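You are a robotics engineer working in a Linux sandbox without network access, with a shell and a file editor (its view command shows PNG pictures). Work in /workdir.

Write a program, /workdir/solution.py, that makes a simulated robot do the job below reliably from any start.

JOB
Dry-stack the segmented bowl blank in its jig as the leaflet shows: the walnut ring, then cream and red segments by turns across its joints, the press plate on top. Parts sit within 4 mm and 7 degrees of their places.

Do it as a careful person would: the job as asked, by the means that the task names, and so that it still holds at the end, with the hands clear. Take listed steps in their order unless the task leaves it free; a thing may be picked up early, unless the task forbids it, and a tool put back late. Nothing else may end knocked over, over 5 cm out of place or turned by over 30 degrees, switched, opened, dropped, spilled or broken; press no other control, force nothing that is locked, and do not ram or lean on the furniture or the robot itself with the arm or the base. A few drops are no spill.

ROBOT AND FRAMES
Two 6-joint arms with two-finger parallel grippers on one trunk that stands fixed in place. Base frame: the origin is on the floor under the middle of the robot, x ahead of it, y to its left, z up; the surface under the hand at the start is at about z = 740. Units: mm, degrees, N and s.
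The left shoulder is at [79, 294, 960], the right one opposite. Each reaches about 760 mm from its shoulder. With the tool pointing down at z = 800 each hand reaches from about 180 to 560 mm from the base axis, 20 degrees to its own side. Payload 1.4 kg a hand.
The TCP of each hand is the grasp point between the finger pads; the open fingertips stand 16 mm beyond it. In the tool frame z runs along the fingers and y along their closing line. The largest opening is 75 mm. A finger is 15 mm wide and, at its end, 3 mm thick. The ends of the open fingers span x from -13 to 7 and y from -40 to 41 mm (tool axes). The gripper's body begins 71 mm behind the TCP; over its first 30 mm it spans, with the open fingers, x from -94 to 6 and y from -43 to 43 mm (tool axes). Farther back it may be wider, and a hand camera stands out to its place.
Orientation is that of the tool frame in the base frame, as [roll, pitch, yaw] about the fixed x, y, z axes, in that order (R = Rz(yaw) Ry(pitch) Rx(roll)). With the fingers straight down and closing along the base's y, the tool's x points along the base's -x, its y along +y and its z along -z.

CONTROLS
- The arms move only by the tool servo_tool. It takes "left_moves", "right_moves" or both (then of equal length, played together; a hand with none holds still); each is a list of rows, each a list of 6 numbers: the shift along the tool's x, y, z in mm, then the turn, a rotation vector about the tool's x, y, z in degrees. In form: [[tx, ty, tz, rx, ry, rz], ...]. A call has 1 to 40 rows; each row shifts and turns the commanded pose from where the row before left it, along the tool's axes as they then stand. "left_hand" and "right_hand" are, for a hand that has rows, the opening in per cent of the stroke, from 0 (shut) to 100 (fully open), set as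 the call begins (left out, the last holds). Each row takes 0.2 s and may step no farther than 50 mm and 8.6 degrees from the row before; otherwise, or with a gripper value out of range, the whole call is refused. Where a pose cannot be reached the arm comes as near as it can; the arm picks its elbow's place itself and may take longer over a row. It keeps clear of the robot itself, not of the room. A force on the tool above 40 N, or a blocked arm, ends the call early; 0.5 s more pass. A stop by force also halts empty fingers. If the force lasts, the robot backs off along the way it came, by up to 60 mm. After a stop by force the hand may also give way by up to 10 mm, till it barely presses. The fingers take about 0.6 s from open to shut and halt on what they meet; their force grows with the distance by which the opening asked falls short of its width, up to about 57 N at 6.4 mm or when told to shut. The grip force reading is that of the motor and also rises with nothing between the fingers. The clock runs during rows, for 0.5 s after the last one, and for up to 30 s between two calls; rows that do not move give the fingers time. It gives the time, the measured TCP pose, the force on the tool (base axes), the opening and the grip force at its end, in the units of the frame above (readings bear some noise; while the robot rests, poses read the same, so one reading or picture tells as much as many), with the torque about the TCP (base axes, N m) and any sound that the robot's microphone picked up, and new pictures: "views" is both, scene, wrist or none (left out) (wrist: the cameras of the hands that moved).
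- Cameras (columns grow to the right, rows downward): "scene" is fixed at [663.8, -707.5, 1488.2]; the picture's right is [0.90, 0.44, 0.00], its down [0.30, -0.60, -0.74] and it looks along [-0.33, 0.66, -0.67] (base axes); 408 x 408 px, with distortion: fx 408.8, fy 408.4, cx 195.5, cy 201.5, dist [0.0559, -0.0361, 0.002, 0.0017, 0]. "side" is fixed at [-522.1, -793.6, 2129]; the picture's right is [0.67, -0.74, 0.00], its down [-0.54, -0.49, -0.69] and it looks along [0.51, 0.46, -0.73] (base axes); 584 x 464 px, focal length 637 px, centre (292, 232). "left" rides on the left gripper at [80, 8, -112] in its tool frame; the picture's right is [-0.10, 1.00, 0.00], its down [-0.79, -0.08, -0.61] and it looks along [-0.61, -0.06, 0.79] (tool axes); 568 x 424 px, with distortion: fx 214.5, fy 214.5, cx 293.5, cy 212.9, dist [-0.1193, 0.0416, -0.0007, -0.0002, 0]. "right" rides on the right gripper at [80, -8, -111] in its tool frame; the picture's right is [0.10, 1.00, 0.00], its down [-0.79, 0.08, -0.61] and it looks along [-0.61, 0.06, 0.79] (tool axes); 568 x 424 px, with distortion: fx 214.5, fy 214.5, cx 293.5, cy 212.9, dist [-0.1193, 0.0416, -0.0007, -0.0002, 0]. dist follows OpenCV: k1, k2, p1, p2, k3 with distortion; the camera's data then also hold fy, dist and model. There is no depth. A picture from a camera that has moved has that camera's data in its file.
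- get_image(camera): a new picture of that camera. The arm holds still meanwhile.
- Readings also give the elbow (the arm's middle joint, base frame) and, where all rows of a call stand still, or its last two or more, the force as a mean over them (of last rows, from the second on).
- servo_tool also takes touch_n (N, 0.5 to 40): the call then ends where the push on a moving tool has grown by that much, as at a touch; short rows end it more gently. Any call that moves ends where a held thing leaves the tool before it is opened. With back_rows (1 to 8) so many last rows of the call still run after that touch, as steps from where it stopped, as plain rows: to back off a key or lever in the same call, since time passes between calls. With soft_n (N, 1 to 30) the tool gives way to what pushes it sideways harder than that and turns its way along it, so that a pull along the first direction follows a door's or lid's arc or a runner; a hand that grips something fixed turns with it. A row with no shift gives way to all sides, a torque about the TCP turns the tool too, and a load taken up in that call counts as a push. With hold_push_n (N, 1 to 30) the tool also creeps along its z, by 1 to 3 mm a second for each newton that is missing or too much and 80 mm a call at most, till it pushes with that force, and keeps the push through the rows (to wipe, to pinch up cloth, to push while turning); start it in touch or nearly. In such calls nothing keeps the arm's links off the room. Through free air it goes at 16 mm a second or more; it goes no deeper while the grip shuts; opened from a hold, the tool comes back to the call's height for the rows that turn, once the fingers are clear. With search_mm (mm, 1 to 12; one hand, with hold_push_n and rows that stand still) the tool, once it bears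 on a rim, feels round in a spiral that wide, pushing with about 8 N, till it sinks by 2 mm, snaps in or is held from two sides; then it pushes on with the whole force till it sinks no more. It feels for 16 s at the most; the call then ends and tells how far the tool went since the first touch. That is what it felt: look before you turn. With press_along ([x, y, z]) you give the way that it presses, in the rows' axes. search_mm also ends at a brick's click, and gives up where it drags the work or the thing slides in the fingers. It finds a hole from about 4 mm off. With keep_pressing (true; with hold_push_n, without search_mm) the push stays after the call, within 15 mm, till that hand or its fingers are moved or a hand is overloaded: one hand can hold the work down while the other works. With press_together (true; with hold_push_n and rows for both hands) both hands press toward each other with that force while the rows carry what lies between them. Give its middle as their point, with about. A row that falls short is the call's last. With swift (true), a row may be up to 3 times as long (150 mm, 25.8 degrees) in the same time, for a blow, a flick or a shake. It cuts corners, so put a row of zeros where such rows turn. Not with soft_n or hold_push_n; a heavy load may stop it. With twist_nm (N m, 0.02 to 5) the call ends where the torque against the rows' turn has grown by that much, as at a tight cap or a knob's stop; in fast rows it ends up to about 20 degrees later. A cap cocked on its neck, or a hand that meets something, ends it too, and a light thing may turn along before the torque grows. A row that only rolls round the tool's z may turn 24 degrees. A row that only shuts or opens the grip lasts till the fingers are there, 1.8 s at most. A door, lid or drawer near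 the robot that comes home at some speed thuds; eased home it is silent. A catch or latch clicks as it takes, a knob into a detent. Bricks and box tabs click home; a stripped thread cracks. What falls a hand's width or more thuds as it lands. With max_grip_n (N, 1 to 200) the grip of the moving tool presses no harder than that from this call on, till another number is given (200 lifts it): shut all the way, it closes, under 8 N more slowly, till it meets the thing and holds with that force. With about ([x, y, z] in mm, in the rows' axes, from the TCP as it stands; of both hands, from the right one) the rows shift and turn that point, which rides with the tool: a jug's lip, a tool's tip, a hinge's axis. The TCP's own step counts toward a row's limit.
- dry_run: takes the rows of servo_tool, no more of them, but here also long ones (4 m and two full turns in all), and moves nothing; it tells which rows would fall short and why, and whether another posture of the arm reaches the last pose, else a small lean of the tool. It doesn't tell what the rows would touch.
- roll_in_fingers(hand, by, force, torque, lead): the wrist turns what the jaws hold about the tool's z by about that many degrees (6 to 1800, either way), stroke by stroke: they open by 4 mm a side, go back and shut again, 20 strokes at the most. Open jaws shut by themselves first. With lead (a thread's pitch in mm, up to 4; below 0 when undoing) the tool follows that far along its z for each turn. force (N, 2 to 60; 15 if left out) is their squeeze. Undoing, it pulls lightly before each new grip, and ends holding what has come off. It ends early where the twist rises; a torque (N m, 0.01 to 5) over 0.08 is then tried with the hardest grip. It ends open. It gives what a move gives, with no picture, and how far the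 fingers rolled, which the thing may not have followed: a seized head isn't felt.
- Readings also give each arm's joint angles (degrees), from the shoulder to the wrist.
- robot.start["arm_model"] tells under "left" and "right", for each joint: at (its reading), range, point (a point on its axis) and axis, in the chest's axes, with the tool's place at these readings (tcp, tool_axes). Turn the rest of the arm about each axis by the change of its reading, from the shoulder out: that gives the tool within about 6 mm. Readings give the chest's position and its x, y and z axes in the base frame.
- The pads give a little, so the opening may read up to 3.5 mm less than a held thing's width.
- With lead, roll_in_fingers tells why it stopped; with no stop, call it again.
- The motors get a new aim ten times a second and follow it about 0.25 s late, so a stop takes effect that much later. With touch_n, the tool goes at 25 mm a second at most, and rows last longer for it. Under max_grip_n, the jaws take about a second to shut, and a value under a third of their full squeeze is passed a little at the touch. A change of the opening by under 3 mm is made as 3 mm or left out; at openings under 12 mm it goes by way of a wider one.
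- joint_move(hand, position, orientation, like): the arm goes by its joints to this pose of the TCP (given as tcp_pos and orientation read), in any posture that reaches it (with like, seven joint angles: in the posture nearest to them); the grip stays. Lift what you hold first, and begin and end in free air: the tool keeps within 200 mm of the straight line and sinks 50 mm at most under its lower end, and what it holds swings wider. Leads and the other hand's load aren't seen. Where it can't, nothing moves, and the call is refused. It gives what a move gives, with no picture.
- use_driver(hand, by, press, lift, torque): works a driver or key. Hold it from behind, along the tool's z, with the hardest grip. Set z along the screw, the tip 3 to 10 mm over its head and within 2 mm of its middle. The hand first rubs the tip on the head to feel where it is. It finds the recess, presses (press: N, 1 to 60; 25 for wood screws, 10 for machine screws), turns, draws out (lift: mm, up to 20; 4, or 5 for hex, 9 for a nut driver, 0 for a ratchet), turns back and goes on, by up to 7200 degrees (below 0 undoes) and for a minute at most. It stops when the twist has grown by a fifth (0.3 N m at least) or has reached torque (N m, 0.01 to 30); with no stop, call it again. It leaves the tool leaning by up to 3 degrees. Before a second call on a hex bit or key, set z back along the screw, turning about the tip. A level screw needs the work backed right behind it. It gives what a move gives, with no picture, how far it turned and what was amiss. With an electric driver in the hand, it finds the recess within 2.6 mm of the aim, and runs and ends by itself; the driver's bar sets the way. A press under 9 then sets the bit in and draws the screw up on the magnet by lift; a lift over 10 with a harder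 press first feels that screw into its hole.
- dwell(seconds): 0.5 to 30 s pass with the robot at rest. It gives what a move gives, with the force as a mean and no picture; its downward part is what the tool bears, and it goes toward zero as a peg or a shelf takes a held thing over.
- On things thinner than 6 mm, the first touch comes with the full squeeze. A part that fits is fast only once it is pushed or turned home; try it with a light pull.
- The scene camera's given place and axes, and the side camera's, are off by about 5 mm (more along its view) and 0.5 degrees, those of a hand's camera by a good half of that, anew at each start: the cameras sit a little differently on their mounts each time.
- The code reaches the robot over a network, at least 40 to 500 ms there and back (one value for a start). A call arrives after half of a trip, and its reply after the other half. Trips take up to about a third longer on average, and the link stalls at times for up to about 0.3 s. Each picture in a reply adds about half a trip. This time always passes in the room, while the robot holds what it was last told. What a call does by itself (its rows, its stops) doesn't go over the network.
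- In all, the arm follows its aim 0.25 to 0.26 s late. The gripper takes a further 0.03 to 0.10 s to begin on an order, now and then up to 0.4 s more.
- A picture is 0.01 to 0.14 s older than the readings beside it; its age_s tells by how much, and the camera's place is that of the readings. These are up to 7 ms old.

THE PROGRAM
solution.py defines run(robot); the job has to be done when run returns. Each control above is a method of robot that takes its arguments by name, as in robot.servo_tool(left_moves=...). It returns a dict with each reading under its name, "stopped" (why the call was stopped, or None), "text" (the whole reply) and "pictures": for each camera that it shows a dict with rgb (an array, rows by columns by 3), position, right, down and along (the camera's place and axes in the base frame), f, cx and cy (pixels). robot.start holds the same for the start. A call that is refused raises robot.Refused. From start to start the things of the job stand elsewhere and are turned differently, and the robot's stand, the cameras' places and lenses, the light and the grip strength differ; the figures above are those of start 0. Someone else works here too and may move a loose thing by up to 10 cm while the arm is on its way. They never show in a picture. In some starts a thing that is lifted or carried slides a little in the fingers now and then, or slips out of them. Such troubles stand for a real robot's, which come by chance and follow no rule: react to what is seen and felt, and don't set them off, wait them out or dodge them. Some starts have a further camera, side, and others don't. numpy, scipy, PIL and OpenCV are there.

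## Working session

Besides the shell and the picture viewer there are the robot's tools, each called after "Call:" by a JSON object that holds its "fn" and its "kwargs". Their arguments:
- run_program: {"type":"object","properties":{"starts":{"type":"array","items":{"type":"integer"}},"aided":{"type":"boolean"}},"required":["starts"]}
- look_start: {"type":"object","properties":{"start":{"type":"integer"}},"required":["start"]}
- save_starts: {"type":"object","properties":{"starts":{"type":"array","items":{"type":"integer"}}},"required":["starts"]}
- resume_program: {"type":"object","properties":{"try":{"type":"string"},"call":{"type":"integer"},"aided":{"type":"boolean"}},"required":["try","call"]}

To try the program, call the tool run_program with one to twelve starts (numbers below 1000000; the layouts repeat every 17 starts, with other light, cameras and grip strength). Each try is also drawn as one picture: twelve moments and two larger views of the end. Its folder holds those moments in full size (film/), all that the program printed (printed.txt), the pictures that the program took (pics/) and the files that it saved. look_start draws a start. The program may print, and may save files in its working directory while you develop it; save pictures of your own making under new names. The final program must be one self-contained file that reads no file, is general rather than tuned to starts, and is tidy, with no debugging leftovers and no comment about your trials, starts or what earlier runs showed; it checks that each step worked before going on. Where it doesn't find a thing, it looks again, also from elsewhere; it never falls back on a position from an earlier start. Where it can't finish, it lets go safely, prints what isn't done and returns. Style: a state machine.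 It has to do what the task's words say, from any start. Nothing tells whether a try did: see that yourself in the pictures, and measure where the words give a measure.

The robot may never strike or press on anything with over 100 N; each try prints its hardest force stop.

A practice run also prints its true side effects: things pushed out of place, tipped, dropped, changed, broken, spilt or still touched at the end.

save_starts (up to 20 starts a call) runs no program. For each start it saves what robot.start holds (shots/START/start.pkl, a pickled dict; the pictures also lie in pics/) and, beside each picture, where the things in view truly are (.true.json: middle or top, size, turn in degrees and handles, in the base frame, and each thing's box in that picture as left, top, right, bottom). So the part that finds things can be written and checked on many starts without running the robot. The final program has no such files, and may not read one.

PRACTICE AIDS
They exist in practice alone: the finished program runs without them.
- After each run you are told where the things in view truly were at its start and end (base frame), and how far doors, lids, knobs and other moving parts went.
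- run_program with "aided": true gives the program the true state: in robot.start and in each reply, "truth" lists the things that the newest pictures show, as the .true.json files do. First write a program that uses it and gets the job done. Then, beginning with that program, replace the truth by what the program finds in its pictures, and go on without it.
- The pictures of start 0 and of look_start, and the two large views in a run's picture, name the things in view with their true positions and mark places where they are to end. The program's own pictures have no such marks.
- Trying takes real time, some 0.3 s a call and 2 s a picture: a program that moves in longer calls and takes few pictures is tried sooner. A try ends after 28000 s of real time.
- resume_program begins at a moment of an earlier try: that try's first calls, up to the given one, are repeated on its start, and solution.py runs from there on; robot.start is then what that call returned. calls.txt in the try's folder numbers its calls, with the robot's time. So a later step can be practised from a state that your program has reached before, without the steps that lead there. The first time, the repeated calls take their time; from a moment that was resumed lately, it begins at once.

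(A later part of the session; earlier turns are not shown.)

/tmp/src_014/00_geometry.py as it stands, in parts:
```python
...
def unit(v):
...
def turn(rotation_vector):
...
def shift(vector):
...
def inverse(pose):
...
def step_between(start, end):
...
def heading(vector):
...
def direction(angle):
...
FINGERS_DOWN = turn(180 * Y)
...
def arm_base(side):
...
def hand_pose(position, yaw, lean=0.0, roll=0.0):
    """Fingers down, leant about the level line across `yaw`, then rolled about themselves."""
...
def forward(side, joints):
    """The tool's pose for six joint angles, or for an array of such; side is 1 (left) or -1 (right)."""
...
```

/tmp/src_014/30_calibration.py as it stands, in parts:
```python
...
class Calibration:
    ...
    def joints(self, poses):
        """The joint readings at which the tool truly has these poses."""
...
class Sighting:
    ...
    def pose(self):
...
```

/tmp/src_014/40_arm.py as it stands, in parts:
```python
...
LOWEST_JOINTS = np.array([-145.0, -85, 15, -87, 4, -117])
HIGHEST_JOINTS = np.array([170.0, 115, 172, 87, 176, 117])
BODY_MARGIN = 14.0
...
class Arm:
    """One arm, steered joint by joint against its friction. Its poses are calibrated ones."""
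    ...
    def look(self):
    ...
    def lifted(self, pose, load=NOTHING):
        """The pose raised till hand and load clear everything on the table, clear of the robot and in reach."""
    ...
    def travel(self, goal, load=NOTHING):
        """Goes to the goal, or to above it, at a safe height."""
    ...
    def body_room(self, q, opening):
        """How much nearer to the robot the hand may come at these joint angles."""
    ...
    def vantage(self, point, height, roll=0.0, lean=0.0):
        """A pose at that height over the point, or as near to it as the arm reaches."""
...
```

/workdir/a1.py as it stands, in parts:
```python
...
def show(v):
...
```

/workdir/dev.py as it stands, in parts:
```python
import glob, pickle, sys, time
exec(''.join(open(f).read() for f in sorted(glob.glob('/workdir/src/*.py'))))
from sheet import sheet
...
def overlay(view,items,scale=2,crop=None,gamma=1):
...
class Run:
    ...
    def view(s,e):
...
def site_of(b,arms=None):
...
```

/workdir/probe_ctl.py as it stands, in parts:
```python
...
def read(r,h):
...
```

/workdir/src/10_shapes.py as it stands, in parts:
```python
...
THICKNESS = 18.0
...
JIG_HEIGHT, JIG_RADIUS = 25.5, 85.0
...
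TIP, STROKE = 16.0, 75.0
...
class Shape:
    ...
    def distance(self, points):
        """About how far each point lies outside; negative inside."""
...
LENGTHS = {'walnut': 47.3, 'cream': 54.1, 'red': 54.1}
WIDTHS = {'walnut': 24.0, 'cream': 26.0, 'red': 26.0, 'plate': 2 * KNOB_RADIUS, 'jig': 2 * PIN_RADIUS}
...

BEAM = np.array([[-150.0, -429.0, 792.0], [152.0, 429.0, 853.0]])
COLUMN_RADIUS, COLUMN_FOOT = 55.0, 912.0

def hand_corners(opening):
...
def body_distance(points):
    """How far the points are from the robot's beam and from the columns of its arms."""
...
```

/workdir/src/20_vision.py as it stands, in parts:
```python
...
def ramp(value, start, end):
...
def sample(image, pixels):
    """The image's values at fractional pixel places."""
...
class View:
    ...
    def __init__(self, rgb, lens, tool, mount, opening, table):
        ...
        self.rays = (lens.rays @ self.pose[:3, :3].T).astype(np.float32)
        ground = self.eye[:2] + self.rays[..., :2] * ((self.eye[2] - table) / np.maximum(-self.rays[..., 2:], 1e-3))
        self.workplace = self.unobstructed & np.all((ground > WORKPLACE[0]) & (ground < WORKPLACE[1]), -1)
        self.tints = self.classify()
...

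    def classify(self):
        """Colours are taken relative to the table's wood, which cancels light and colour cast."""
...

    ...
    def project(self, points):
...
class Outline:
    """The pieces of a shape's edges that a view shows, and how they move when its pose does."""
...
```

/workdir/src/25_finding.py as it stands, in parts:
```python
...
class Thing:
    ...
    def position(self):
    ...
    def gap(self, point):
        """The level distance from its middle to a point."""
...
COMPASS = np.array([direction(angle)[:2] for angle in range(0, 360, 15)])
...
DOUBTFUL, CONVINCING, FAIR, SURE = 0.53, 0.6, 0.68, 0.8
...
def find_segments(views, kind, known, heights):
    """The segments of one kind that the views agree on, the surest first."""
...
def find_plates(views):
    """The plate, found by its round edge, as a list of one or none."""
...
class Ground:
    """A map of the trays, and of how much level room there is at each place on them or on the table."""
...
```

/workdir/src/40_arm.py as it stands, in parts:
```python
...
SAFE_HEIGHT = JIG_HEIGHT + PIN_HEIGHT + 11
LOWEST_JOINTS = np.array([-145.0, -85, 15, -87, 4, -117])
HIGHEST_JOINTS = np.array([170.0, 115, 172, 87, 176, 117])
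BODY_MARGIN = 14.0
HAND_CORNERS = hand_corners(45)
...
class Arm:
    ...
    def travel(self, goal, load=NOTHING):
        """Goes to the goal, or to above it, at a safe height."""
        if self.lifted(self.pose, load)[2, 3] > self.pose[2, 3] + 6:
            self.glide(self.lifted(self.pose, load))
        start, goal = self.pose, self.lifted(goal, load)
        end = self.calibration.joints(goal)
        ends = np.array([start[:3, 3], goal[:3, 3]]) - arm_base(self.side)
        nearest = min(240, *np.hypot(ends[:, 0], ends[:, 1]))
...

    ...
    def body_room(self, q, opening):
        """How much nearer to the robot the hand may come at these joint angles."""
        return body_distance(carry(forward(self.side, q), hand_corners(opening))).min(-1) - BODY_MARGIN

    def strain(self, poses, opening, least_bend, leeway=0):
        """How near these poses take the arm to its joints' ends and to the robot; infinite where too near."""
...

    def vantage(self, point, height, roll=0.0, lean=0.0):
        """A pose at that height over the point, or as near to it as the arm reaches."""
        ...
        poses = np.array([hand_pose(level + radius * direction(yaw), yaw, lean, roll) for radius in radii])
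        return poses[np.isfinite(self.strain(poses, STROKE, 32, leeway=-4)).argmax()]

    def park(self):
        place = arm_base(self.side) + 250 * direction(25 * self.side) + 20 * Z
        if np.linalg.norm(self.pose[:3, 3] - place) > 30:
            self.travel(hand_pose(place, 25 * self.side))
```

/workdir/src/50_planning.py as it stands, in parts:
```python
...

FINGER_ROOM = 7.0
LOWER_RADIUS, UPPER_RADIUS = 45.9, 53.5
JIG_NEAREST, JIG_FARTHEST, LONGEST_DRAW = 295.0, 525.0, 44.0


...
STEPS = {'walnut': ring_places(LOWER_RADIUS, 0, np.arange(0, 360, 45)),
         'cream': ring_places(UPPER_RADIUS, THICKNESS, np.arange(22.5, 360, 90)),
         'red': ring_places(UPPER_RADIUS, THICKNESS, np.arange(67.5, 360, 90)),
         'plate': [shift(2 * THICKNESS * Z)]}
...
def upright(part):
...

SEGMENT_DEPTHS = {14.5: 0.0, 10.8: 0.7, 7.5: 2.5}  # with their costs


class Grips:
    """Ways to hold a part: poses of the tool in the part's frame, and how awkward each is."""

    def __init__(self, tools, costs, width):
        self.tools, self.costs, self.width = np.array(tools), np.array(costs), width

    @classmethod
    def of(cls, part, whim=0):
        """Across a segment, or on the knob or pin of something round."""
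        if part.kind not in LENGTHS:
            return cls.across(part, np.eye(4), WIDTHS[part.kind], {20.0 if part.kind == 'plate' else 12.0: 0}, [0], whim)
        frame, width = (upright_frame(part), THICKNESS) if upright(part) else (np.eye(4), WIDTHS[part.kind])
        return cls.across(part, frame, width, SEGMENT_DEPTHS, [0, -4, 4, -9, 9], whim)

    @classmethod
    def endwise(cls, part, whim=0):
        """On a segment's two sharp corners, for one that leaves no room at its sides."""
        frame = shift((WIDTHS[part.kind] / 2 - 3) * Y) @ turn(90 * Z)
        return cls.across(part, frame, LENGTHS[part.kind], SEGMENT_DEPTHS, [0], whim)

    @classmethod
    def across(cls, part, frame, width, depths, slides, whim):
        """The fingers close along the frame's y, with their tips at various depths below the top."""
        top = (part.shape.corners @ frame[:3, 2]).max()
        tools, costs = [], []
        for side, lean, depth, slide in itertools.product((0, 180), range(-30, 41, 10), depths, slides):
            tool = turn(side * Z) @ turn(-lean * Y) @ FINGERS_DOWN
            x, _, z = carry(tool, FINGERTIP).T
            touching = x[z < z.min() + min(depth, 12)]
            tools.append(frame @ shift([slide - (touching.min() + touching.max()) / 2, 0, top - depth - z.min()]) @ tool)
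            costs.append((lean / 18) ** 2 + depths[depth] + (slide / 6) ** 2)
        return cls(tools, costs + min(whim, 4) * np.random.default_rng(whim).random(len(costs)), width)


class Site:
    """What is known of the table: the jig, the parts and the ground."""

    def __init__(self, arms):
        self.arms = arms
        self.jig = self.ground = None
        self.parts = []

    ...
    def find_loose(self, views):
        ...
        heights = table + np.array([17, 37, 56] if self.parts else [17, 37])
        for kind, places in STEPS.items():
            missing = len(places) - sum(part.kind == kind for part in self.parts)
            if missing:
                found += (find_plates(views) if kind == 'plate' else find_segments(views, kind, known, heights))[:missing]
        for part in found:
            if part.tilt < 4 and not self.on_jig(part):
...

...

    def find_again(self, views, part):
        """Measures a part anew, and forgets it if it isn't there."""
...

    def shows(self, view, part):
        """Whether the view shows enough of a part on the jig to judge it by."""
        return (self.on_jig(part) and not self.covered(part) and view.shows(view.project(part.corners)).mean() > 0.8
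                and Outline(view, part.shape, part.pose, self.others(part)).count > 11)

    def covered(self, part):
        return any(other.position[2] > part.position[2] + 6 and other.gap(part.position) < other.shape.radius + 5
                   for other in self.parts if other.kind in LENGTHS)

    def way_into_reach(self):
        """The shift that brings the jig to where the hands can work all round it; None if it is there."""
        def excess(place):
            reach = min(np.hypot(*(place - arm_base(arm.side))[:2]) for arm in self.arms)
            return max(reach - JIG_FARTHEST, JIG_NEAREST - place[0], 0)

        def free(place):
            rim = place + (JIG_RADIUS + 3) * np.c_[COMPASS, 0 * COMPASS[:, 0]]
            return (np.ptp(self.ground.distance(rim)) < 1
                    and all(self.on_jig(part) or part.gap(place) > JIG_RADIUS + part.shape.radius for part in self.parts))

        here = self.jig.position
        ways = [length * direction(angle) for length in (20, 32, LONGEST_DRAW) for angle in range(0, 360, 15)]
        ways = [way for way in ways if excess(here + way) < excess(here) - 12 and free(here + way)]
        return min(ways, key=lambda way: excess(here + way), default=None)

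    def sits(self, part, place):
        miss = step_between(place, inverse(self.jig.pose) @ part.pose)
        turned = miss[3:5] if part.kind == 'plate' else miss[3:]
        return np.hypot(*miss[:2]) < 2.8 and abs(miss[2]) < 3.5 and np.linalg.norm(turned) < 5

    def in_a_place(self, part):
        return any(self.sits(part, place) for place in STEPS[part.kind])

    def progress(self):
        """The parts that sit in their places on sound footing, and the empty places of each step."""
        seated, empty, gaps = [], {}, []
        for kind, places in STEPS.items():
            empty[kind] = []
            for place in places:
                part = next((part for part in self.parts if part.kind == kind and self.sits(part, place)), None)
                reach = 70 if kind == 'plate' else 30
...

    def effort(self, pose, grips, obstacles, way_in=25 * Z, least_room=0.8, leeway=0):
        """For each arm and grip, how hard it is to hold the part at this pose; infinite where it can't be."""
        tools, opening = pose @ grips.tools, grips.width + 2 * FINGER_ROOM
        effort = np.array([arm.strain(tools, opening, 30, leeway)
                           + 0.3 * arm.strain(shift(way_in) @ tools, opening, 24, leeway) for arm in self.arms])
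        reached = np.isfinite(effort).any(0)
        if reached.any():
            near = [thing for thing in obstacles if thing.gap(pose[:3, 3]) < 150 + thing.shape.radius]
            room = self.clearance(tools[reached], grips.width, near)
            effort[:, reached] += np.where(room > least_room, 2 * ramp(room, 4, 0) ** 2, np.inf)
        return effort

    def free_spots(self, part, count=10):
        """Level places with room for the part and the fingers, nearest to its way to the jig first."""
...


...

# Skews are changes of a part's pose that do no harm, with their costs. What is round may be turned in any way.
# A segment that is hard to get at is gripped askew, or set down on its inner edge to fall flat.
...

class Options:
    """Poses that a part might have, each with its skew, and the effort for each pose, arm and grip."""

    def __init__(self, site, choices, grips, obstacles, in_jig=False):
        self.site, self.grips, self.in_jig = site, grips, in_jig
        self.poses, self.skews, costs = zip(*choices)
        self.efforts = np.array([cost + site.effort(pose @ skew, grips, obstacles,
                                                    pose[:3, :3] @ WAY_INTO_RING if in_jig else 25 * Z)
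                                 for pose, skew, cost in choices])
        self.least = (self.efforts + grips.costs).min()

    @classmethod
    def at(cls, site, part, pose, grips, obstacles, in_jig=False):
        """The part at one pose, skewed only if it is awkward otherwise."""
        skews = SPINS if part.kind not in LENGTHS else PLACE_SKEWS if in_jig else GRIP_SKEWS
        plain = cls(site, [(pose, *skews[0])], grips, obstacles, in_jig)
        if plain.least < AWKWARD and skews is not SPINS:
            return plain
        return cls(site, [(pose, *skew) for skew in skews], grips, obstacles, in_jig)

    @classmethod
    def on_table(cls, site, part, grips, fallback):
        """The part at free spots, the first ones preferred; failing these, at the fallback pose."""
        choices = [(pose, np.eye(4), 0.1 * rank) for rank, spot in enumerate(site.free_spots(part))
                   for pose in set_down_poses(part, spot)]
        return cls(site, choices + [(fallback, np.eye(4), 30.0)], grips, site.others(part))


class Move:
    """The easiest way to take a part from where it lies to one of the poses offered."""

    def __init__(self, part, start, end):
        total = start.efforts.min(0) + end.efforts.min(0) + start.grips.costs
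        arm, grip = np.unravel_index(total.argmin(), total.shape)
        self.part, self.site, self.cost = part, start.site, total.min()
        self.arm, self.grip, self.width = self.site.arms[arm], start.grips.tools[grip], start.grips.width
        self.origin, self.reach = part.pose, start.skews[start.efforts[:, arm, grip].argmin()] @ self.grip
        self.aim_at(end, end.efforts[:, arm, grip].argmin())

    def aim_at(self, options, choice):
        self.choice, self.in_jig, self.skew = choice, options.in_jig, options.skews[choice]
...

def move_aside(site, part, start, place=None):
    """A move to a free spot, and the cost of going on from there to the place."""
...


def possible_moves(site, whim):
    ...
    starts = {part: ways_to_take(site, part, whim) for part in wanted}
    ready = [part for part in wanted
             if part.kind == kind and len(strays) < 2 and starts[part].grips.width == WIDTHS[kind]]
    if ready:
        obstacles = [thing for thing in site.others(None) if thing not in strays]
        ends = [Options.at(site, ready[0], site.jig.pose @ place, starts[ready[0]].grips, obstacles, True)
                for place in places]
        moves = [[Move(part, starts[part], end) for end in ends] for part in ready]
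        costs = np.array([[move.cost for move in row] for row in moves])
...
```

```bash
cd /workdir && cat >> dev.py <<'E'
class FakeRobot:
    def __init__(s,start): s.start=start
def arms_of(R):
    A=[Arm(FakeRobot(R.start),h) for h in('left','right')]
    for a in A: a.calibration=R.cal[a.name]; a.table=R.views[-1]['table']
    return A
def site_at(R,n):
    """the belief as of call n, with the ground from the first survey"""
    e=[x for x in R.log if x['type']=='state' and x['n']<=n][-1]; S=site_of(e['after'],arms_of(R))
    if not hasattr(R,'ground'): R.ground=Ground([R.view(v) for v in R.views if v['state']=='survey'][:10],R.views[-1]['table'])
    S.ground=R.ground; return S
E
cat > plan4.py <<'E'
from dev import *
for name,n,pos in(('016_start15',715,(183,-205)),('016_start15',748,(183,-205)),('016_start9',1245,(184,-198)),('016_start9',443,(198,-111)),('016_start9',264,(193,368)),('016_start15',261,(189,325))):
    R=Run(name); S=site_at(R,n); p=min(S.parts,key=lambda p:p.gap(np.r_[pos,0])); P=p.pose.copy(); out=[]
    for dx in(-6,-3,0,3,6):
        p.pose=shift(dx*X)@P
        u=Options.at(S,p,p.pose,Grips.of(p),S.others(p)); e=Options.at(S,p,p.pose,Grips.endwise(p),S.others(p))
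        u0=(u.efforts[0]+u.grips.costs).min()
        out.append(f'{u0:.0f}/{u.least:.0f}/{e.least:.0f}')
    print(name,n,P[:3,3],round(heading(P[:3,0])),*out)
E
python plan4.py
```

```text
016_start15 715 [ 180.98 -207.08  757.34] -128 inf/inf/inf inf/inf/inf inf/inf/inf inf/inf/7 inf/10/6
016_start15 748 [ 181.23 -206.7   757.34] -128 inf/inf/inf inf/inf/inf inf/inf/10 inf/inf/7 inf/10/6
016_start9 1245 [ 185.63 -202.69  751.01] -145 inf/12/inf inf/10/inf inf/9/inf 12/8/inf 10/7/inf
016_start9 443 [ 200.34 -111.43  758.17] 82 inf/5/1 12/4/1 7/3/0 5/2/0 3/3/0
016_start9 264 [188.63 364.64 758.17] 29 11/9/inf 9/7/inf 7/6/inf 5/5/inf 4/4/inf
016_start15 261 [186.61 326.2  757.34] -152 inf/8/inf 9/7/inf 6/6/inf 5/5/inf 4/4/inf
```

```bash
cd /workdir && cat plan3.py truth.py find0.py; ls shots runs | tr '\n' ' '
```

```text
from plan0 import *
t=[t for t in things(15) if abs(t['centre'][0]-183)<1][0]; print(t)
p=Thing('red',shift(-9*Z)@tpose(t)); a=arms[1]; H=hand_corners(40)
for name,g in(('side',Grips.of(p)),('end',Grips.endwise(p))):
  for r in(0,-10,10):
    T=p.pose@turn(r*X)@g.tools; q=a.calibration.joints(T); room=a.body_room(q,g.width+14); jr=np.minimum(q-LOWEST_JOINTS,HIGHEST_JOINTS-q).min(1)
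    up=shift(89*Z)@T; q2=a.calibration.joints(up); room2=a.body_room(q2,g.width+14)
    i=np.argmax(np.minimum(np.minimum(room,room2),jr-4)); P=carry(T[i],H); k=body_distance(P).argmin()
    print(name,r,'room',room[i].round(1),room2[i].round(1),'jr',jr[i].round(1),q[i].round(0),'lean',round(angle_between(T[i,:3,2],-Z)),'pt',H[k],P[k].round(0))
import json,glob
def things(i):
    T={}
    for f in glob.glob(f'shots/{i}/pics/*.true.json'):
        for t in json.load(open(f))['things']: T[(t['name'],tuple(t['centre']))]=t
    return list(T.values())
from dev import *
import sys
for st in map(int,sys.argv[1:]):
    D,cal,lens,table=load_cal(f'008_start{st}')
    n={'left':0,'right':0}; TT={}; V=[]
    for h,q,r in D:
        for t in r['truth']:
            if t['name']!='ring jig': TT[tuple(t['centre'])]=t
    for h,r,v in views_of(D,cal,lens,table):
        n[h]+=1
        if 5<n[h]<=9: V.append(v)
    out=f'{st}:'; E=[]
    for kind in('walnut','cream','red'):
        t0=time.time(); F=find_segments(V,kind,[],[table+17]); dt=time.time()-t0; out+=f' {kind} {len(F)} ({dt:.0f}s) m>{min(f.merit for f in F):.2f}'
        for f in F:
            c=[t for t in TT.values() if KIND[t['name']]==kind]; t=min(c,key=lambda t:np.linalg.norm(t['centre']-f.position))
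            e=f.position-t['centre']; ey=(heading(f.pose[:3,0])-t['yaw'])%360-180
            if np.linalg.norm(e)>6 or abs(ey)>6 or abs(f.tilt-t['tilt'])>6: out+=f'\n     {kind} m{f.merit:.2f} {f.position.round()} {e.round()} yaw{ey:.0f} tilt{f.tilt:.0f}/{t["tilt"]}\n'
            else: E.append([*e,ey,f.tilt-t['tilt']])
    print(out,np.mean(E,0),np.std(E,0))
runs: 002_start0 003_start1 004_start1 004_start12 004_start6 005_start1 006_start1 007_start2 008_start1 008_start10 008_start11 008_start13 008_start14 008_start4 008_start7 008_start9 009_start0 009_start5 009_start8 010_start0 010_start12 011_start0 011_start12 012_start12 013_start12 014_start0 014_start1 014_start12 014_start15 015_start0 015_start11 015_start12 016_start13 016_start15 016_start4 016_start9  shots: 0 1 10 11 12 13 14 15 16 2 3 4 5 6 7 8 9 
```

```bash
cd /workdir && cp -r src src_016 && cat > edit.py <<'E'
def sub(path, old, new, count=1):
    s = open(path).read()
    assert s.count(old) >= 1, (path, old[:60])
    assert count == 0 or s.count(old) == count, (path, s.count(old), old[:60])
    open(path, 'w').write(s.replace(old, new))
def between(path, start, end, new):
    """replace from `start` up to (not including) `end`"""
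    s = open(path).read()
    assert s.count(start) == 1, (path, s.count(start), start[:60])
    i = s.index(start); j = s.index(end, i + 1) if end else len(s)
    open(path, 'w').write(s[:i] + new + s[j:])
V,F,C,A,P,J=['/workdir/src/'+f for f in('20_vision.py','25_finding.py','30_calibration.py','40_arm.py','50_planning.py','60_job.py')]
E
python - <<'E'
from edit import *
# ---- vision: the beam hides
sub(V,'''        ground = self.eye[:2] + self.rays[..., :2] * ((self.eye[2] - table) / np.maximum(-self.rays[..., 2:], 1e-3))
        self.workplace''','''        self.unobstructed &= np.any(np.abs(self.level(BEAM[1, 2]).clip([0, -np.inf], None)) > BEAM[1, :2] + 4, -1)
        ground = self.level(table)
        self.workplace''')
sub(V,'''    def classify(self):''','''    def level(self, height):
        """Where each pixel's ray comes down to this height."""
        drop = max(self.eye[2] - height, 0)
        return self.eye[:2] + self.rays[..., :2] * (drop / np.maximum(-self.rays[..., 2:], 1e-3))

    def classify(self):''')
# ---- arm
between(A,'    def strain(self','    def vantage','''    def strain(self, poses, opening, leeway=0):
        """How near these poses take the arm to its joints' ends and to the robot; infinite where too near.

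        The straighter the elbow, the more the hand's height scatters.
        """
        q = self.calibration.joints(poses)
        room = np.c_[np.minimum(q - LOWEST_JOINTS, HIGHEST_JOINTS - q) - 4, np.full(len(q), 99.0)] + leeway
        close = (room.min(1) > 0) & (poses[:, 0, 3] < 380)
        room[close, 6] = self.body_room(q[close], opening) + leeway
        strain = ramp(room, np.array([8] * 6 + [15]), 0) ** 2 @ ([1] * 6 + [4])
        return np.where(room.min(1) > 0, strain + (38 / (q[:, 2] - STRAIGHT_ELBOW)) ** 3, np.inf)

''')
sub(A,'LOWEST_JOINTS = np.array([-145.0, -85, 15, -87, 4, -117])','STRAIGHT_ELBOW = 13.7\nLOWEST_JOINTS = np.array([-145.0, -85, 20, -87, 4, -117])')
sub(A,"np.isfinite(self.strain(poses, STROKE, 32, leeway=-4)).argmax()]","(self.strain(poses, STROKE, leeway=-4) < 8).argmax()]")
sub(A,'''    def park(self):
        place = arm_base(self.side) + 250 * direction(25 * self.side) + 20 * Z
        if np.linalg.norm(self.pose[:3, 3] - place) > 30:
            self.travel(hand_pose(place, 25 * self.side))
''','''    def look_down_on(self, point, roll):
        """A view from straight above the point, with the hand and its shadow to one side."""
        aside = 60 * direction(heading(point - arm_base(self.side)) + roll)
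        self.travel(self.vantage(point + aside, 135, roll))
        return self.look()

    def park(self):
        self.travel(hand_pose(arm_base(self.side) + 250 * direction(25 * self.side) + 20 * Z, 25 * self.side))
''')
sub(A,'''        """Goes to the goal, or to above it, at a safe height."""
        if self.lifted''','''        """Goes to the goal, or to above it, at a safe height."""
        goal = self.lifted(goal, load)
        if np.linalg.norm(step_between(self.pose, goal) / [8, 8, 8, 3, 3, 3]) < 1.5:
            return
        if self.lifted''')
sub(A,'''        start, goal = self.pose, self.lifted(goal, load)
        end = self.calibration.joints(goal)
        ends = np.array([start[:3, 3], goal[:3, 3]])''','''        end = self.calibration.joints(goal)
        ends = np.array([self.pose[:3, 3], goal[:3, 3]])''')
E
python - <<'E'
from dev import *
R=Run('016_start9'); ims=[]
for n in(1250,448,268,40):
    v=R.view(n); im=overlay(v,[],1,None,0.7); im[~v.unobstructed]=im[~v.unobstructed]*[1,.6,.6]; ims.append(im)
cv2.imwrite('v/show.png',np.vstack([np.hstack(ims[:2]),np.hstack(ims[2:])]))
E
```

```text
(no output)
```

View /workdir/v/show.png

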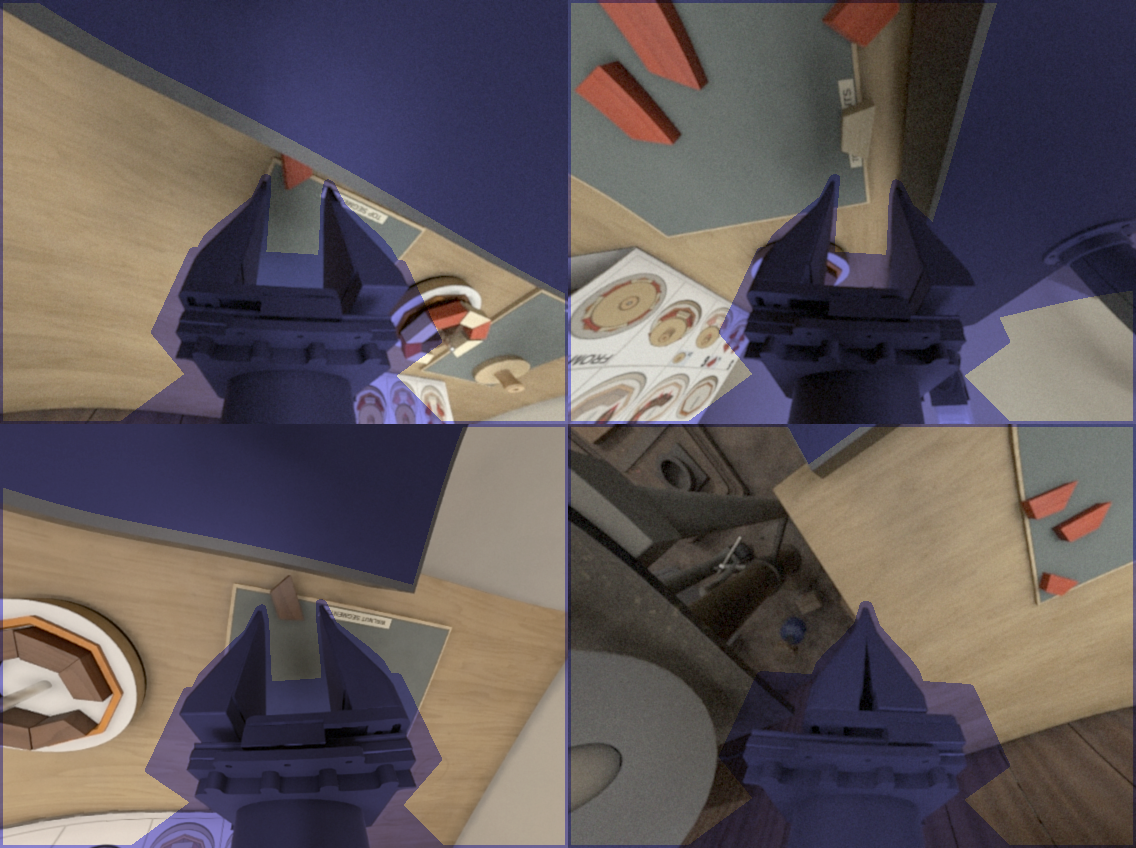

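```bash
cd /workdir && python - <<'E'
from dev import *
# fit the beam's upper front edge (x,z) from views that see it against the table
V=[]
for name in('016_start9','016_start15'):
    R=Run(name)
    V+=[R.view(e) for e in R.views if e['state'] in('approach','survey') and (e['tool']@e['mount'])[0,3]<165][:14]
print(len(V),np.array([v.eye for v in V]).round().tolist())
best=[]
for x in np.arange(150,172,1.0):
    for z in np.arange(846,872,2.0):
        s=0
        for v in V:
            P=np.c_[np.full(60,x),v.eye[1]+np.linspace(-120,120,60),np.full(60,z)]; P=P[np.abs(P[:,1])<420]
            a=v.project(P+0.7*X); b=v.project(P-0.7*X); ok=(a>5).all(1)&(a<[560,300]).all(1)
            if ok.sum()>5: s+=np.mean((sample(v.image[...,0]-v.image[...,2],a[ok])-sample(v.image[...,0]-v.image[...,2],b[ok])))
        best.append((s,x,z))
print(sorted(best)[::-1][:6])
E
```

```text
7 [[134.0, 505.0, 955.0], [144.0, -238.0, 968.0], [129.0, -214.0, 969.0], [143.0, -239.0, 967.0], [143.0, -239.0, 968.0], [151.0, -135.0, 974.0], [160.0, -204.0, 978.0]]
[(np.float32(1.5403758), np.float64(162.0), np.float64(864.0)), (np.float32(1.5376902), np.float64(163.0), np.float64(860.0)), (np.float32(1.5178468), np.float64(162.0), np.float64(866.0)), (np.float32(1.4950793), np.float64(163.0), np.float64(858.0)), (np.float32(1.4562135), np.float64(164.0), np.float64(854.0)), (np.float32(1.4558291), np.float64(163.0), np.float64(862.0))]
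```

```bash
cd /workdir && python - <<'E'
from edit import *
S='/workdir/src/10_shapes.py'
sub(S,'''BEAM = np.array([[-150.0, -429.0, 792.0], [152.0, 429.0, 853.0]])
COLUMN_RADIUS, COLUMN_FOOT = 55.0, 912.0''','''BEAM = np.array([[-150.0, -439.0, 782.0], [162.0, 439.0, 863.0]])
COLUMN_RADIUS, COLUMN_FOOT = 65.0, 902.0''')
sub(A,'BODY_MARGIN = 14.0','BODY_MARGIN = 4.0')
sub(A,'''        """How much nearer to the robot the hand may come at these joint angles."""
        return body_distance(carry(forward(self.side, q), hand_corners(opening))).min(-1) - BODY_MARGIN
''','''        """How much nearer to the robot the hand may come at these joint angles, both as read and truly."""
        poses = np.array([forward(self.side, q), self.calibration.tool(q)])
        return body_distance(carry(poses, hand_corners(opening))).min((0, -1)) - BODY_MARGIN
''')
sub(V,'''        self.unobstructed &= np.any(np.abs(self.level(BEAM[1, 2]).clip([0, -np.inf], None)) > BEAM[1, :2] + 4, -1)
''','''        x, y = np.moveaxis(self.level(BEAM[1, 2]), -1, 0)
        self.unobstructed &= (x > BEAM[1, 0] + 2) | (np.abs(y) > BEAM[1, 1] + 2)
''')

# ---- planning
sub(P,'JIG_NEAREST, JIG_FARTHEST, LONGEST_DRAW = 295.0, 525.0, 44.0','JIG_NEAREST, JIG_FARTHEST, JIG_LEFT_OFF = 305.0, 455.0, 32.0')
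between(P,'class Grips:','class Site:','''class Grips:
    """Ways to hold a part: poses of the tool in the part's frame, and how awkward each is.

    Only a square grip holds a part truly enough to put it in the jig.
    """

    def __init__(self, tools, costs, width, square=False):
        self.tools, self.costs, self.width, self.square = np.array(tools), np.array(costs), width, square

    @classmethod
    def of(cls, part, whim=0):
        """Across a segment, or from any side on the knob or pin of something round."""
        if part.kind not in LENGTHS:
            depth = 20.0 if part.kind == 'plate' else 12.0
            return cls.across(part, SPINS, WIDTHS[part.kind], {depth: 0}, [0], whim, True)
        if upright(part):
            return cls.across(part, [upright_frame(part)], THICKNESS, SEGMENT_DEPTHS, SEGMENT_SLIDES, whim)
        return cls.across(part, [np.eye(4)], WIDTHS[part.kind], SEGMENT_DEPTHS, SEGMENT_SLIDES, whim, True)

    @classmethod
    def rough(cls, part, whim):
        """For a segment that is hard to get at: on its two sharp corners, aslant, or from one side."""
        frame, width = (upright_frame(part), THICKNESS) if upright(part) else (np.eye(4), WIDTHS[part.kind])
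        yield cls.across(part, [shift((WIDTHS[part.kind] / 2 - 3) * Y) @ turn(90 * Z)] if not upright(part)
                         else [frame @ turn(90 * Z)], LENGTHS[part.kind], SEGMENT_DEPTHS, [0], whim)
        for axis, angle, extra in ((Z, 30, 16), (X, 12, 3)):
            frames = [frame @ turn(side * angle * axis) for side in (1, -1)]
            yield cls.across(part, frames, width + extra, SEGMENT_DEPTHS, SEGMENT_SLIDES[:3], whim)

    @classmethod
    def across(cls, part, frames, width, depths, slides, whim, square=False):
        """The fingers close along a frame's y, with their tips at various depths below the top."""
        top = (part.shape.corners @ unit(np.sum(frames, 0)[:3, 2])).max()
        tools, costs = [], []
        for frame, side, lean, depth in itertools.product(frames, (0, 180), range(-30, 41, 10), depths):
            tool = turn(side * Z) @ turn(-lean * Y) @ FINGERS_DOWN
            x, _, z = carry(tool, FINGERTIP).T
            touching = x[z < z.min() + min(depth, 12)]
            middle = (touching.min() + touching.max()) / 2
            tools += [frame @ shift([slide - middle, 0, top - depth - z.min()]) @ tool for slide in slides]
            costs += [(lean / 18) ** 2 + depths[depth] + (slide / 6) ** 2 for slide in slides]
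        return cls(tools, costs + min(whim, 4) * np.random.default_rng(whim).random(len(costs)), width, square)

    def grazing(self):
        """A cost for how far each grip lowers the camera, which then sees the jig poorly."""
        return (np.minimum(self.tools[:, 2, 0], 0) / 0.2) ** 2


''')
sub(P,'SEGMENT_DEPTHS = {14.5: 0.0, 10.8: 0.7, 7.5: 2.5}  # with their costs\n','''SEGMENT_DEPTHS = {14.5: 0.0, 10.8: 0.7, 7.5: 2.5}  # with their costs
SEGMENT_SLIDES = [0, -4, 4, -9, 9]
SPINS = [turn(yaw * Z) for yaw in range(0, 180, 20)]
''')
between(P,'    def find_again(self','    def sits(self','''    def shows(self, view, part):
        """Whether the view shows enough of a part to judge it by."""
        return (view.shows(view.project(part.corners)).mean() > 0.8
                and Outline(view, part.shape, part.pose, self.others(part)).count > 11)

    def exposed(self):
        """The parts on the jig that nothing covers."""
        return [part for part in self.parts if self.on_jig(part) and not any(
            other.position[2] > part.position[2] + 6 and other.gap(part.position) < other.shape.radius + 5
            for other in self.parts)]

    def missing(self, kind):
        return len(STEPS[kind]) - sum(part.kind == kind for part in self.parts)

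    def find_seated(self, views):
        """Looks for missing parts in the empty places."""
        for kind, places in self.progress()[1].items():
            for part in (Thing(kind, self.jig.pose @ place) for place in places if self.missing(kind)):
                showing = [view for view in views if self.shows(view, part)]
                if showing and all(other.distance(part.position) > 7.5 for other in self.parts):
                    part = self.measure(showing, part, anyhow=False)
                    self.parts += [part] * (part.merit > FAIR and self.in_a_place(part))

    def out_of_reach(self, place):
        """How far a jig at this place is from where the hands work well all round it."""
        reach = min(np.hypot(*(place - arm_base(arm.side))[:2]) for arm in self.arms)
        return max(reach - JIG_FARTHEST, JIG_NEAREST - place[0], 0)

    def way_for_jig(self, excess):
        """The shift over free ground that leaves the least excess; None where there is little to gain."""
        def free(way):
            rim = here + way + (JIG_RADIUS + 2) * np.c_[COMPASS, 0 * COMPASS[:, 0]]
            return (np.ptp(self.ground.distance(rim)) < 1
                    and all(part.gap(here + way) > JIG_RADIUS + part.shape.radius for part in loose))

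        here, loose = self.jig.position, [part for part in self.parts if not self.on_jig(part)]
        ways = [way for angle in range(0, 360, 10)
                for way in itertools.takewhile(free, np.outer(range(15, 141, 5), direction(angle)))
                if excess(here + way) < excess(here) - 10]
        return min(ways, key=lambda way: excess(here + way) + 0.3 * np.linalg.norm(way), default=None)

''')
sub(P,'''            missing = len(places) - sum(part.kind == kind for part in self.parts)
            if missing:
                found += (find_plates(views) if kind == 'plate' else find_segments(views, kind, known, heights))[:missing]
''','''            seen = find_plates(views) if kind == 'plate' else find_segments(views, kind, known, heights)
            found += seen[:self.missing(kind)]
''')
sub(P,'        for kind, places in STEPS.items():\n            seen =','        for kind in filter(self.missing, STEPS):\n            seen =')
between(P,'    def effort(self','    def free_spots','''    def effort(self, pose, grips, obstacles, way_in=25 * Z, least_room=0.8, leeway=0):
        """For each arm and grip, how hard it is to hold the part at this pose; infinite where it can't be."""
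        tools, opening = pose @ grips.tools, grips.width + 2 * FINGER_ROOM
        effort = np.array([0.7 * arm.strain(tools, opening, leeway)
                           + 0.3 * arm.strain(shift(way_in) @ tools, opening, leeway) for arm in self.arms])
        reached = (effort < HOPELESS).any(0)
        if reached.any():
            near = [thing for thing in obstacles if thing.gap(pose[:3, 3]) < 150 + thing.shape.radius]
            room = self.clearance(tools[reached], grips.width, near)
            effort[:, reached] += np.where(room > least_room, 2 * ramp(room, 4, 0) ** 2, np.inf)
        return np.where(effort < HOPELESS, effort, np.inf)

''')
sub(P,'FINGER_ROOM = 7.0\n','FINGER_ROOM = 7.0\nWAY_INTO_RING = 12 * Y + 22 * Z\nAWKWARD, DETOUR, HOPELESS = 4.0, 4.0, 25.0  # costs\n')
between(P,'# Skews are changes','def move_aside','''class Options:
    """Poses that a part might have, with the effort for each pose, arm and grip."""

    def __init__(self, site, grips, poses, efforts, in_jig=False):
        self.site, self.grips, self.poses, self.efforts, self.in_jig = site, grips, poses, np.array(efforts), in_jig
        self.least = (self.efforts + grips.costs).min()

    @classmethod
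    def as_it_lies(cls, site, part, grips):
        obstacles = site.others(part)
        return cls(site, grips, [part.pose], [site.effort(part.pose, grips, obstacles)])

    @classmethod
    def in_place(cls, site, kind, place, grips, obstacles):
        """A segment in its place, or the plate turned in any way."""
        poses = [site.jig.pose @ place @ spin for spin in (SPINS if kind == 'plate' else SPINS[:1])]
        efforts = [site.effort(pose, grips, obstacles, pose[:3, :3] @ WAY_INTO_RING) for pose in poses]
        return cls(site, grips, poses, efforts + grips.grazing(), in_jig=True)

    @classmethod
    def on_table(cls, site, part, grips, fallback):
        """The part at free spots, the first ones preferred; failing these, at the fallback pose."""
        choices = [(pose, 0.1 * rank) for rank, spot in enumerate(site.free_spots(part))
                   for pose in set_down_poses(part, spot)] + [(fallback, HOPELESS)]
        efforts = [cost + site.effort(pose, grips, site.others(part)) for pose, cost in choices]
        return cls(site, grips, [pose for pose, _ in choices], efforts)


class Move:
    """The easiest way to take a part from where it lies to one of the poses offered."""

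    def __init__(self, part, start, end):
        total = start.efforts[0] + end.efforts.min(0) + start.grips.costs
        arm, grip = np.unravel_index(total.argmin(), total.shape)
        self.part, self.origin, self.site, self.cost = part, part.pose, start.site, total.min()
        self.arm, self.grip, self.width = self.site.arms[arm], start.grips.tools[grip], start.grips.width
        self.aim_at(end, end.efforts[:, arm, grip].argmin())

    def aim_at(self, options, choice):
        self.choice, self.in_jig = choice, options.in_jig
        self.end = (inverse(self.site.jig.pose) if self.in_jig else np.eye(4)) @ options.poses[choice]

    def goal(self, offset=0 * Z):
        """The part's pose at its end, or off it: along its place's axes in the jig, else along the base's."""
        return self.site.jig.pose @ self.end @ shift(offset) if self.in_jig else shift(offset) @ self.end


def ways_to_take(site, part, whim):
    """The usual grips or, where these are much harder, rough ones."""
    usual = Options.as_it_lies(site, part, Grips.of(part, whim))
    if usual.least < AWKWARD or part.kind not in LENGTHS:
        return usual
    ways = [usual] + [Options.as_it_lies(site, part, grips) for grips in Grips.rough(part, whim)]
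    return min(ways, key=lambda way: way.least + DETOUR * (way is not usual))


''')
sub(P,'''    ready = [part for part in wanted
             if part.kind == kind and len(strays) < 2 and starts[part].grips.width == WIDTHS[kind]]
''','''    ready = [part for part in wanted if part.kind == kind and len(strays) < 2 and starts[part].grips.square]
''')
sub(P,'''        ends = [Options.at(site, ready[0], site.jig.pose @ place, starts[ready[0]].grips, obstacles, True)
                for place in places]
''','''        ends = [Options.in_place(site, kind, place, starts[ready[0]].grips, obstacles) for place in places]
''')
E
cat > plan5.py <<'E'
from dev import *
# worst slot cost against the jig's place
R=Run('016_start4'); S=site_at(R,53); S.ground.tray[:]=0; T=S.arms[0].table
for y in(130,70,20,-20):
    out=[]
    for x in(270,290,310,330,360,400,420,440,460,480,500,520):
        w=0; wq=99
        for yaw in(0,11,22,33):
            S.jig=Thing('jig',shift([x,y,T+JIG_HEIGHT])@turn(yaw*Z))
            for k in('cream','red'):
                g=Grips.of(Thing(k,np.eye(4)))
                for pl in STEPS[k]:
                    o=Options.in_place(S,k,pl,g,[S.jig]); w=max(w,o.least)
        out.append(f'{x}({min(np.hypot(x-60,y-300),np.hypot(x-60,y+300)):.0f}):{w:.1f}')
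    print(y,*out)
E
python plan5.py
```

```text
130 270(270):5.6 290(286):0.4 310(302):0.1 330(319):0.1 360(345):0.1 400(380):0.2 420(398):0.3 440(416):0.5 460(435):1.1 480(453):2.0 500(472):inf 520(490):inf
70 270(311):4.8 290(325):0.3 310(340):0.1 330(355):0.1 360(378):0.2 400(410):0.4 420(427):0.7 440(444):1.6 460(461):4.6 480(479):13.0 500(496):28.9 520(514):inf
20 270(350):4.7 290(362):0.1 310(375):0.2 330(389):0.2 360(410):0.4 400(440):1.5 420(456):2.2 440(472):4.9 460(488):6.8 480(505):9.7 500(522):16.5 520(539):inf
-20 270(350):4.7 290(362):0.2 310(375):0.2 330(389):0.3 360(410):0.5 400(440):1.7 420(456):2.8 440(472):5.3 460(488):6.3 480(505):10.5 500(522):16.1 520(539):inf
```

```bash
cd /workdir && ls && wc -l src/* && cat build.py && cat edit.py
```

```text
a1.py
aim0.py
an1.py
an2.py
an3.py
board.py
body0.py
body1.py
body2.py
body3.py
body4.py
body5.py
build.py
chk1.py
chk10.py
chk2.py
chk3.py
chk4.py
chk5.py
chk6.py
chk7.py
chk8.py
chk9.py
cream0.py
cream1.py
dev.py
dims.py
edit.py
find0.py
find1.py
find2.py
find3.py
hid0.py
hook.py
jig0.py
kin0.py
nud0.py
nud1.py
pics
plan0.py
plan1.py
plan2.py
plan3.py
plan4.py
plan5.py
plot.py
pr.sh
probe_base.py
probe_ctl.py
runs
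sheet.py
shots
show1.py
show2.py
show3.py
show4.py
slip0.py
solution.py
src
src_016
start0
struct.pkl
struct_fit.py
struct_fit2.py
tint0.py
tint1.py
tint2.py
truth.py
v
ver0.py
vis0.py
  135 src/00_geometry.py
  144 src/10_shapes.py
  254 src/20_vision.py
  343 src/25_finding.py
   98 src/30_calibration.py
  207 src/40_arm.py
  389 src/50_planning.py
  361 src/60_job.py
 1931 total
import glob, sys
s = ''.join(open(f).read() for f in sorted(glob.glob('/workdir/src/*.py')))
if len(sys.argv) > 1:
    s += f'\nDEV_MOVES, DEV_MISHAPS = {sys.argv[1]}, {sys.argv[2]}\n' + open('/workdir/hook.py').read()
open('/workdir/solution.py', 'w').write(s)
compile(s, 'solution.py', 'exec'); print(s.count('\n'), 'lines')
def sub(path, old, new, count=1):
    s = open(path).read()
    assert s.count(old) >= 1, (path, old[:60])
    assert count == 0 or s.count(old) == count, (path, s.count(old), old[:60])
    open(path, 'w').write(s.replace(old, new))
def between(path, start, end, new):
    """replace from `start` up to (not including) `end`"""
    s = open(path).read()
    assert s.count(start) == 1, (path, s.count(start), start[:60])
    i = s.index(start); j = s.index(end, i + 1) if end else len(s)
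    open(path, 'w').write(s[:i] + new + s[j:])
V,F,C,A,P,J=['/workdir/src/'+f for f in('20_vision.py','25_finding.py','30_calibration.py','40_arm.py','50_planning.py','60_job.py')]
```

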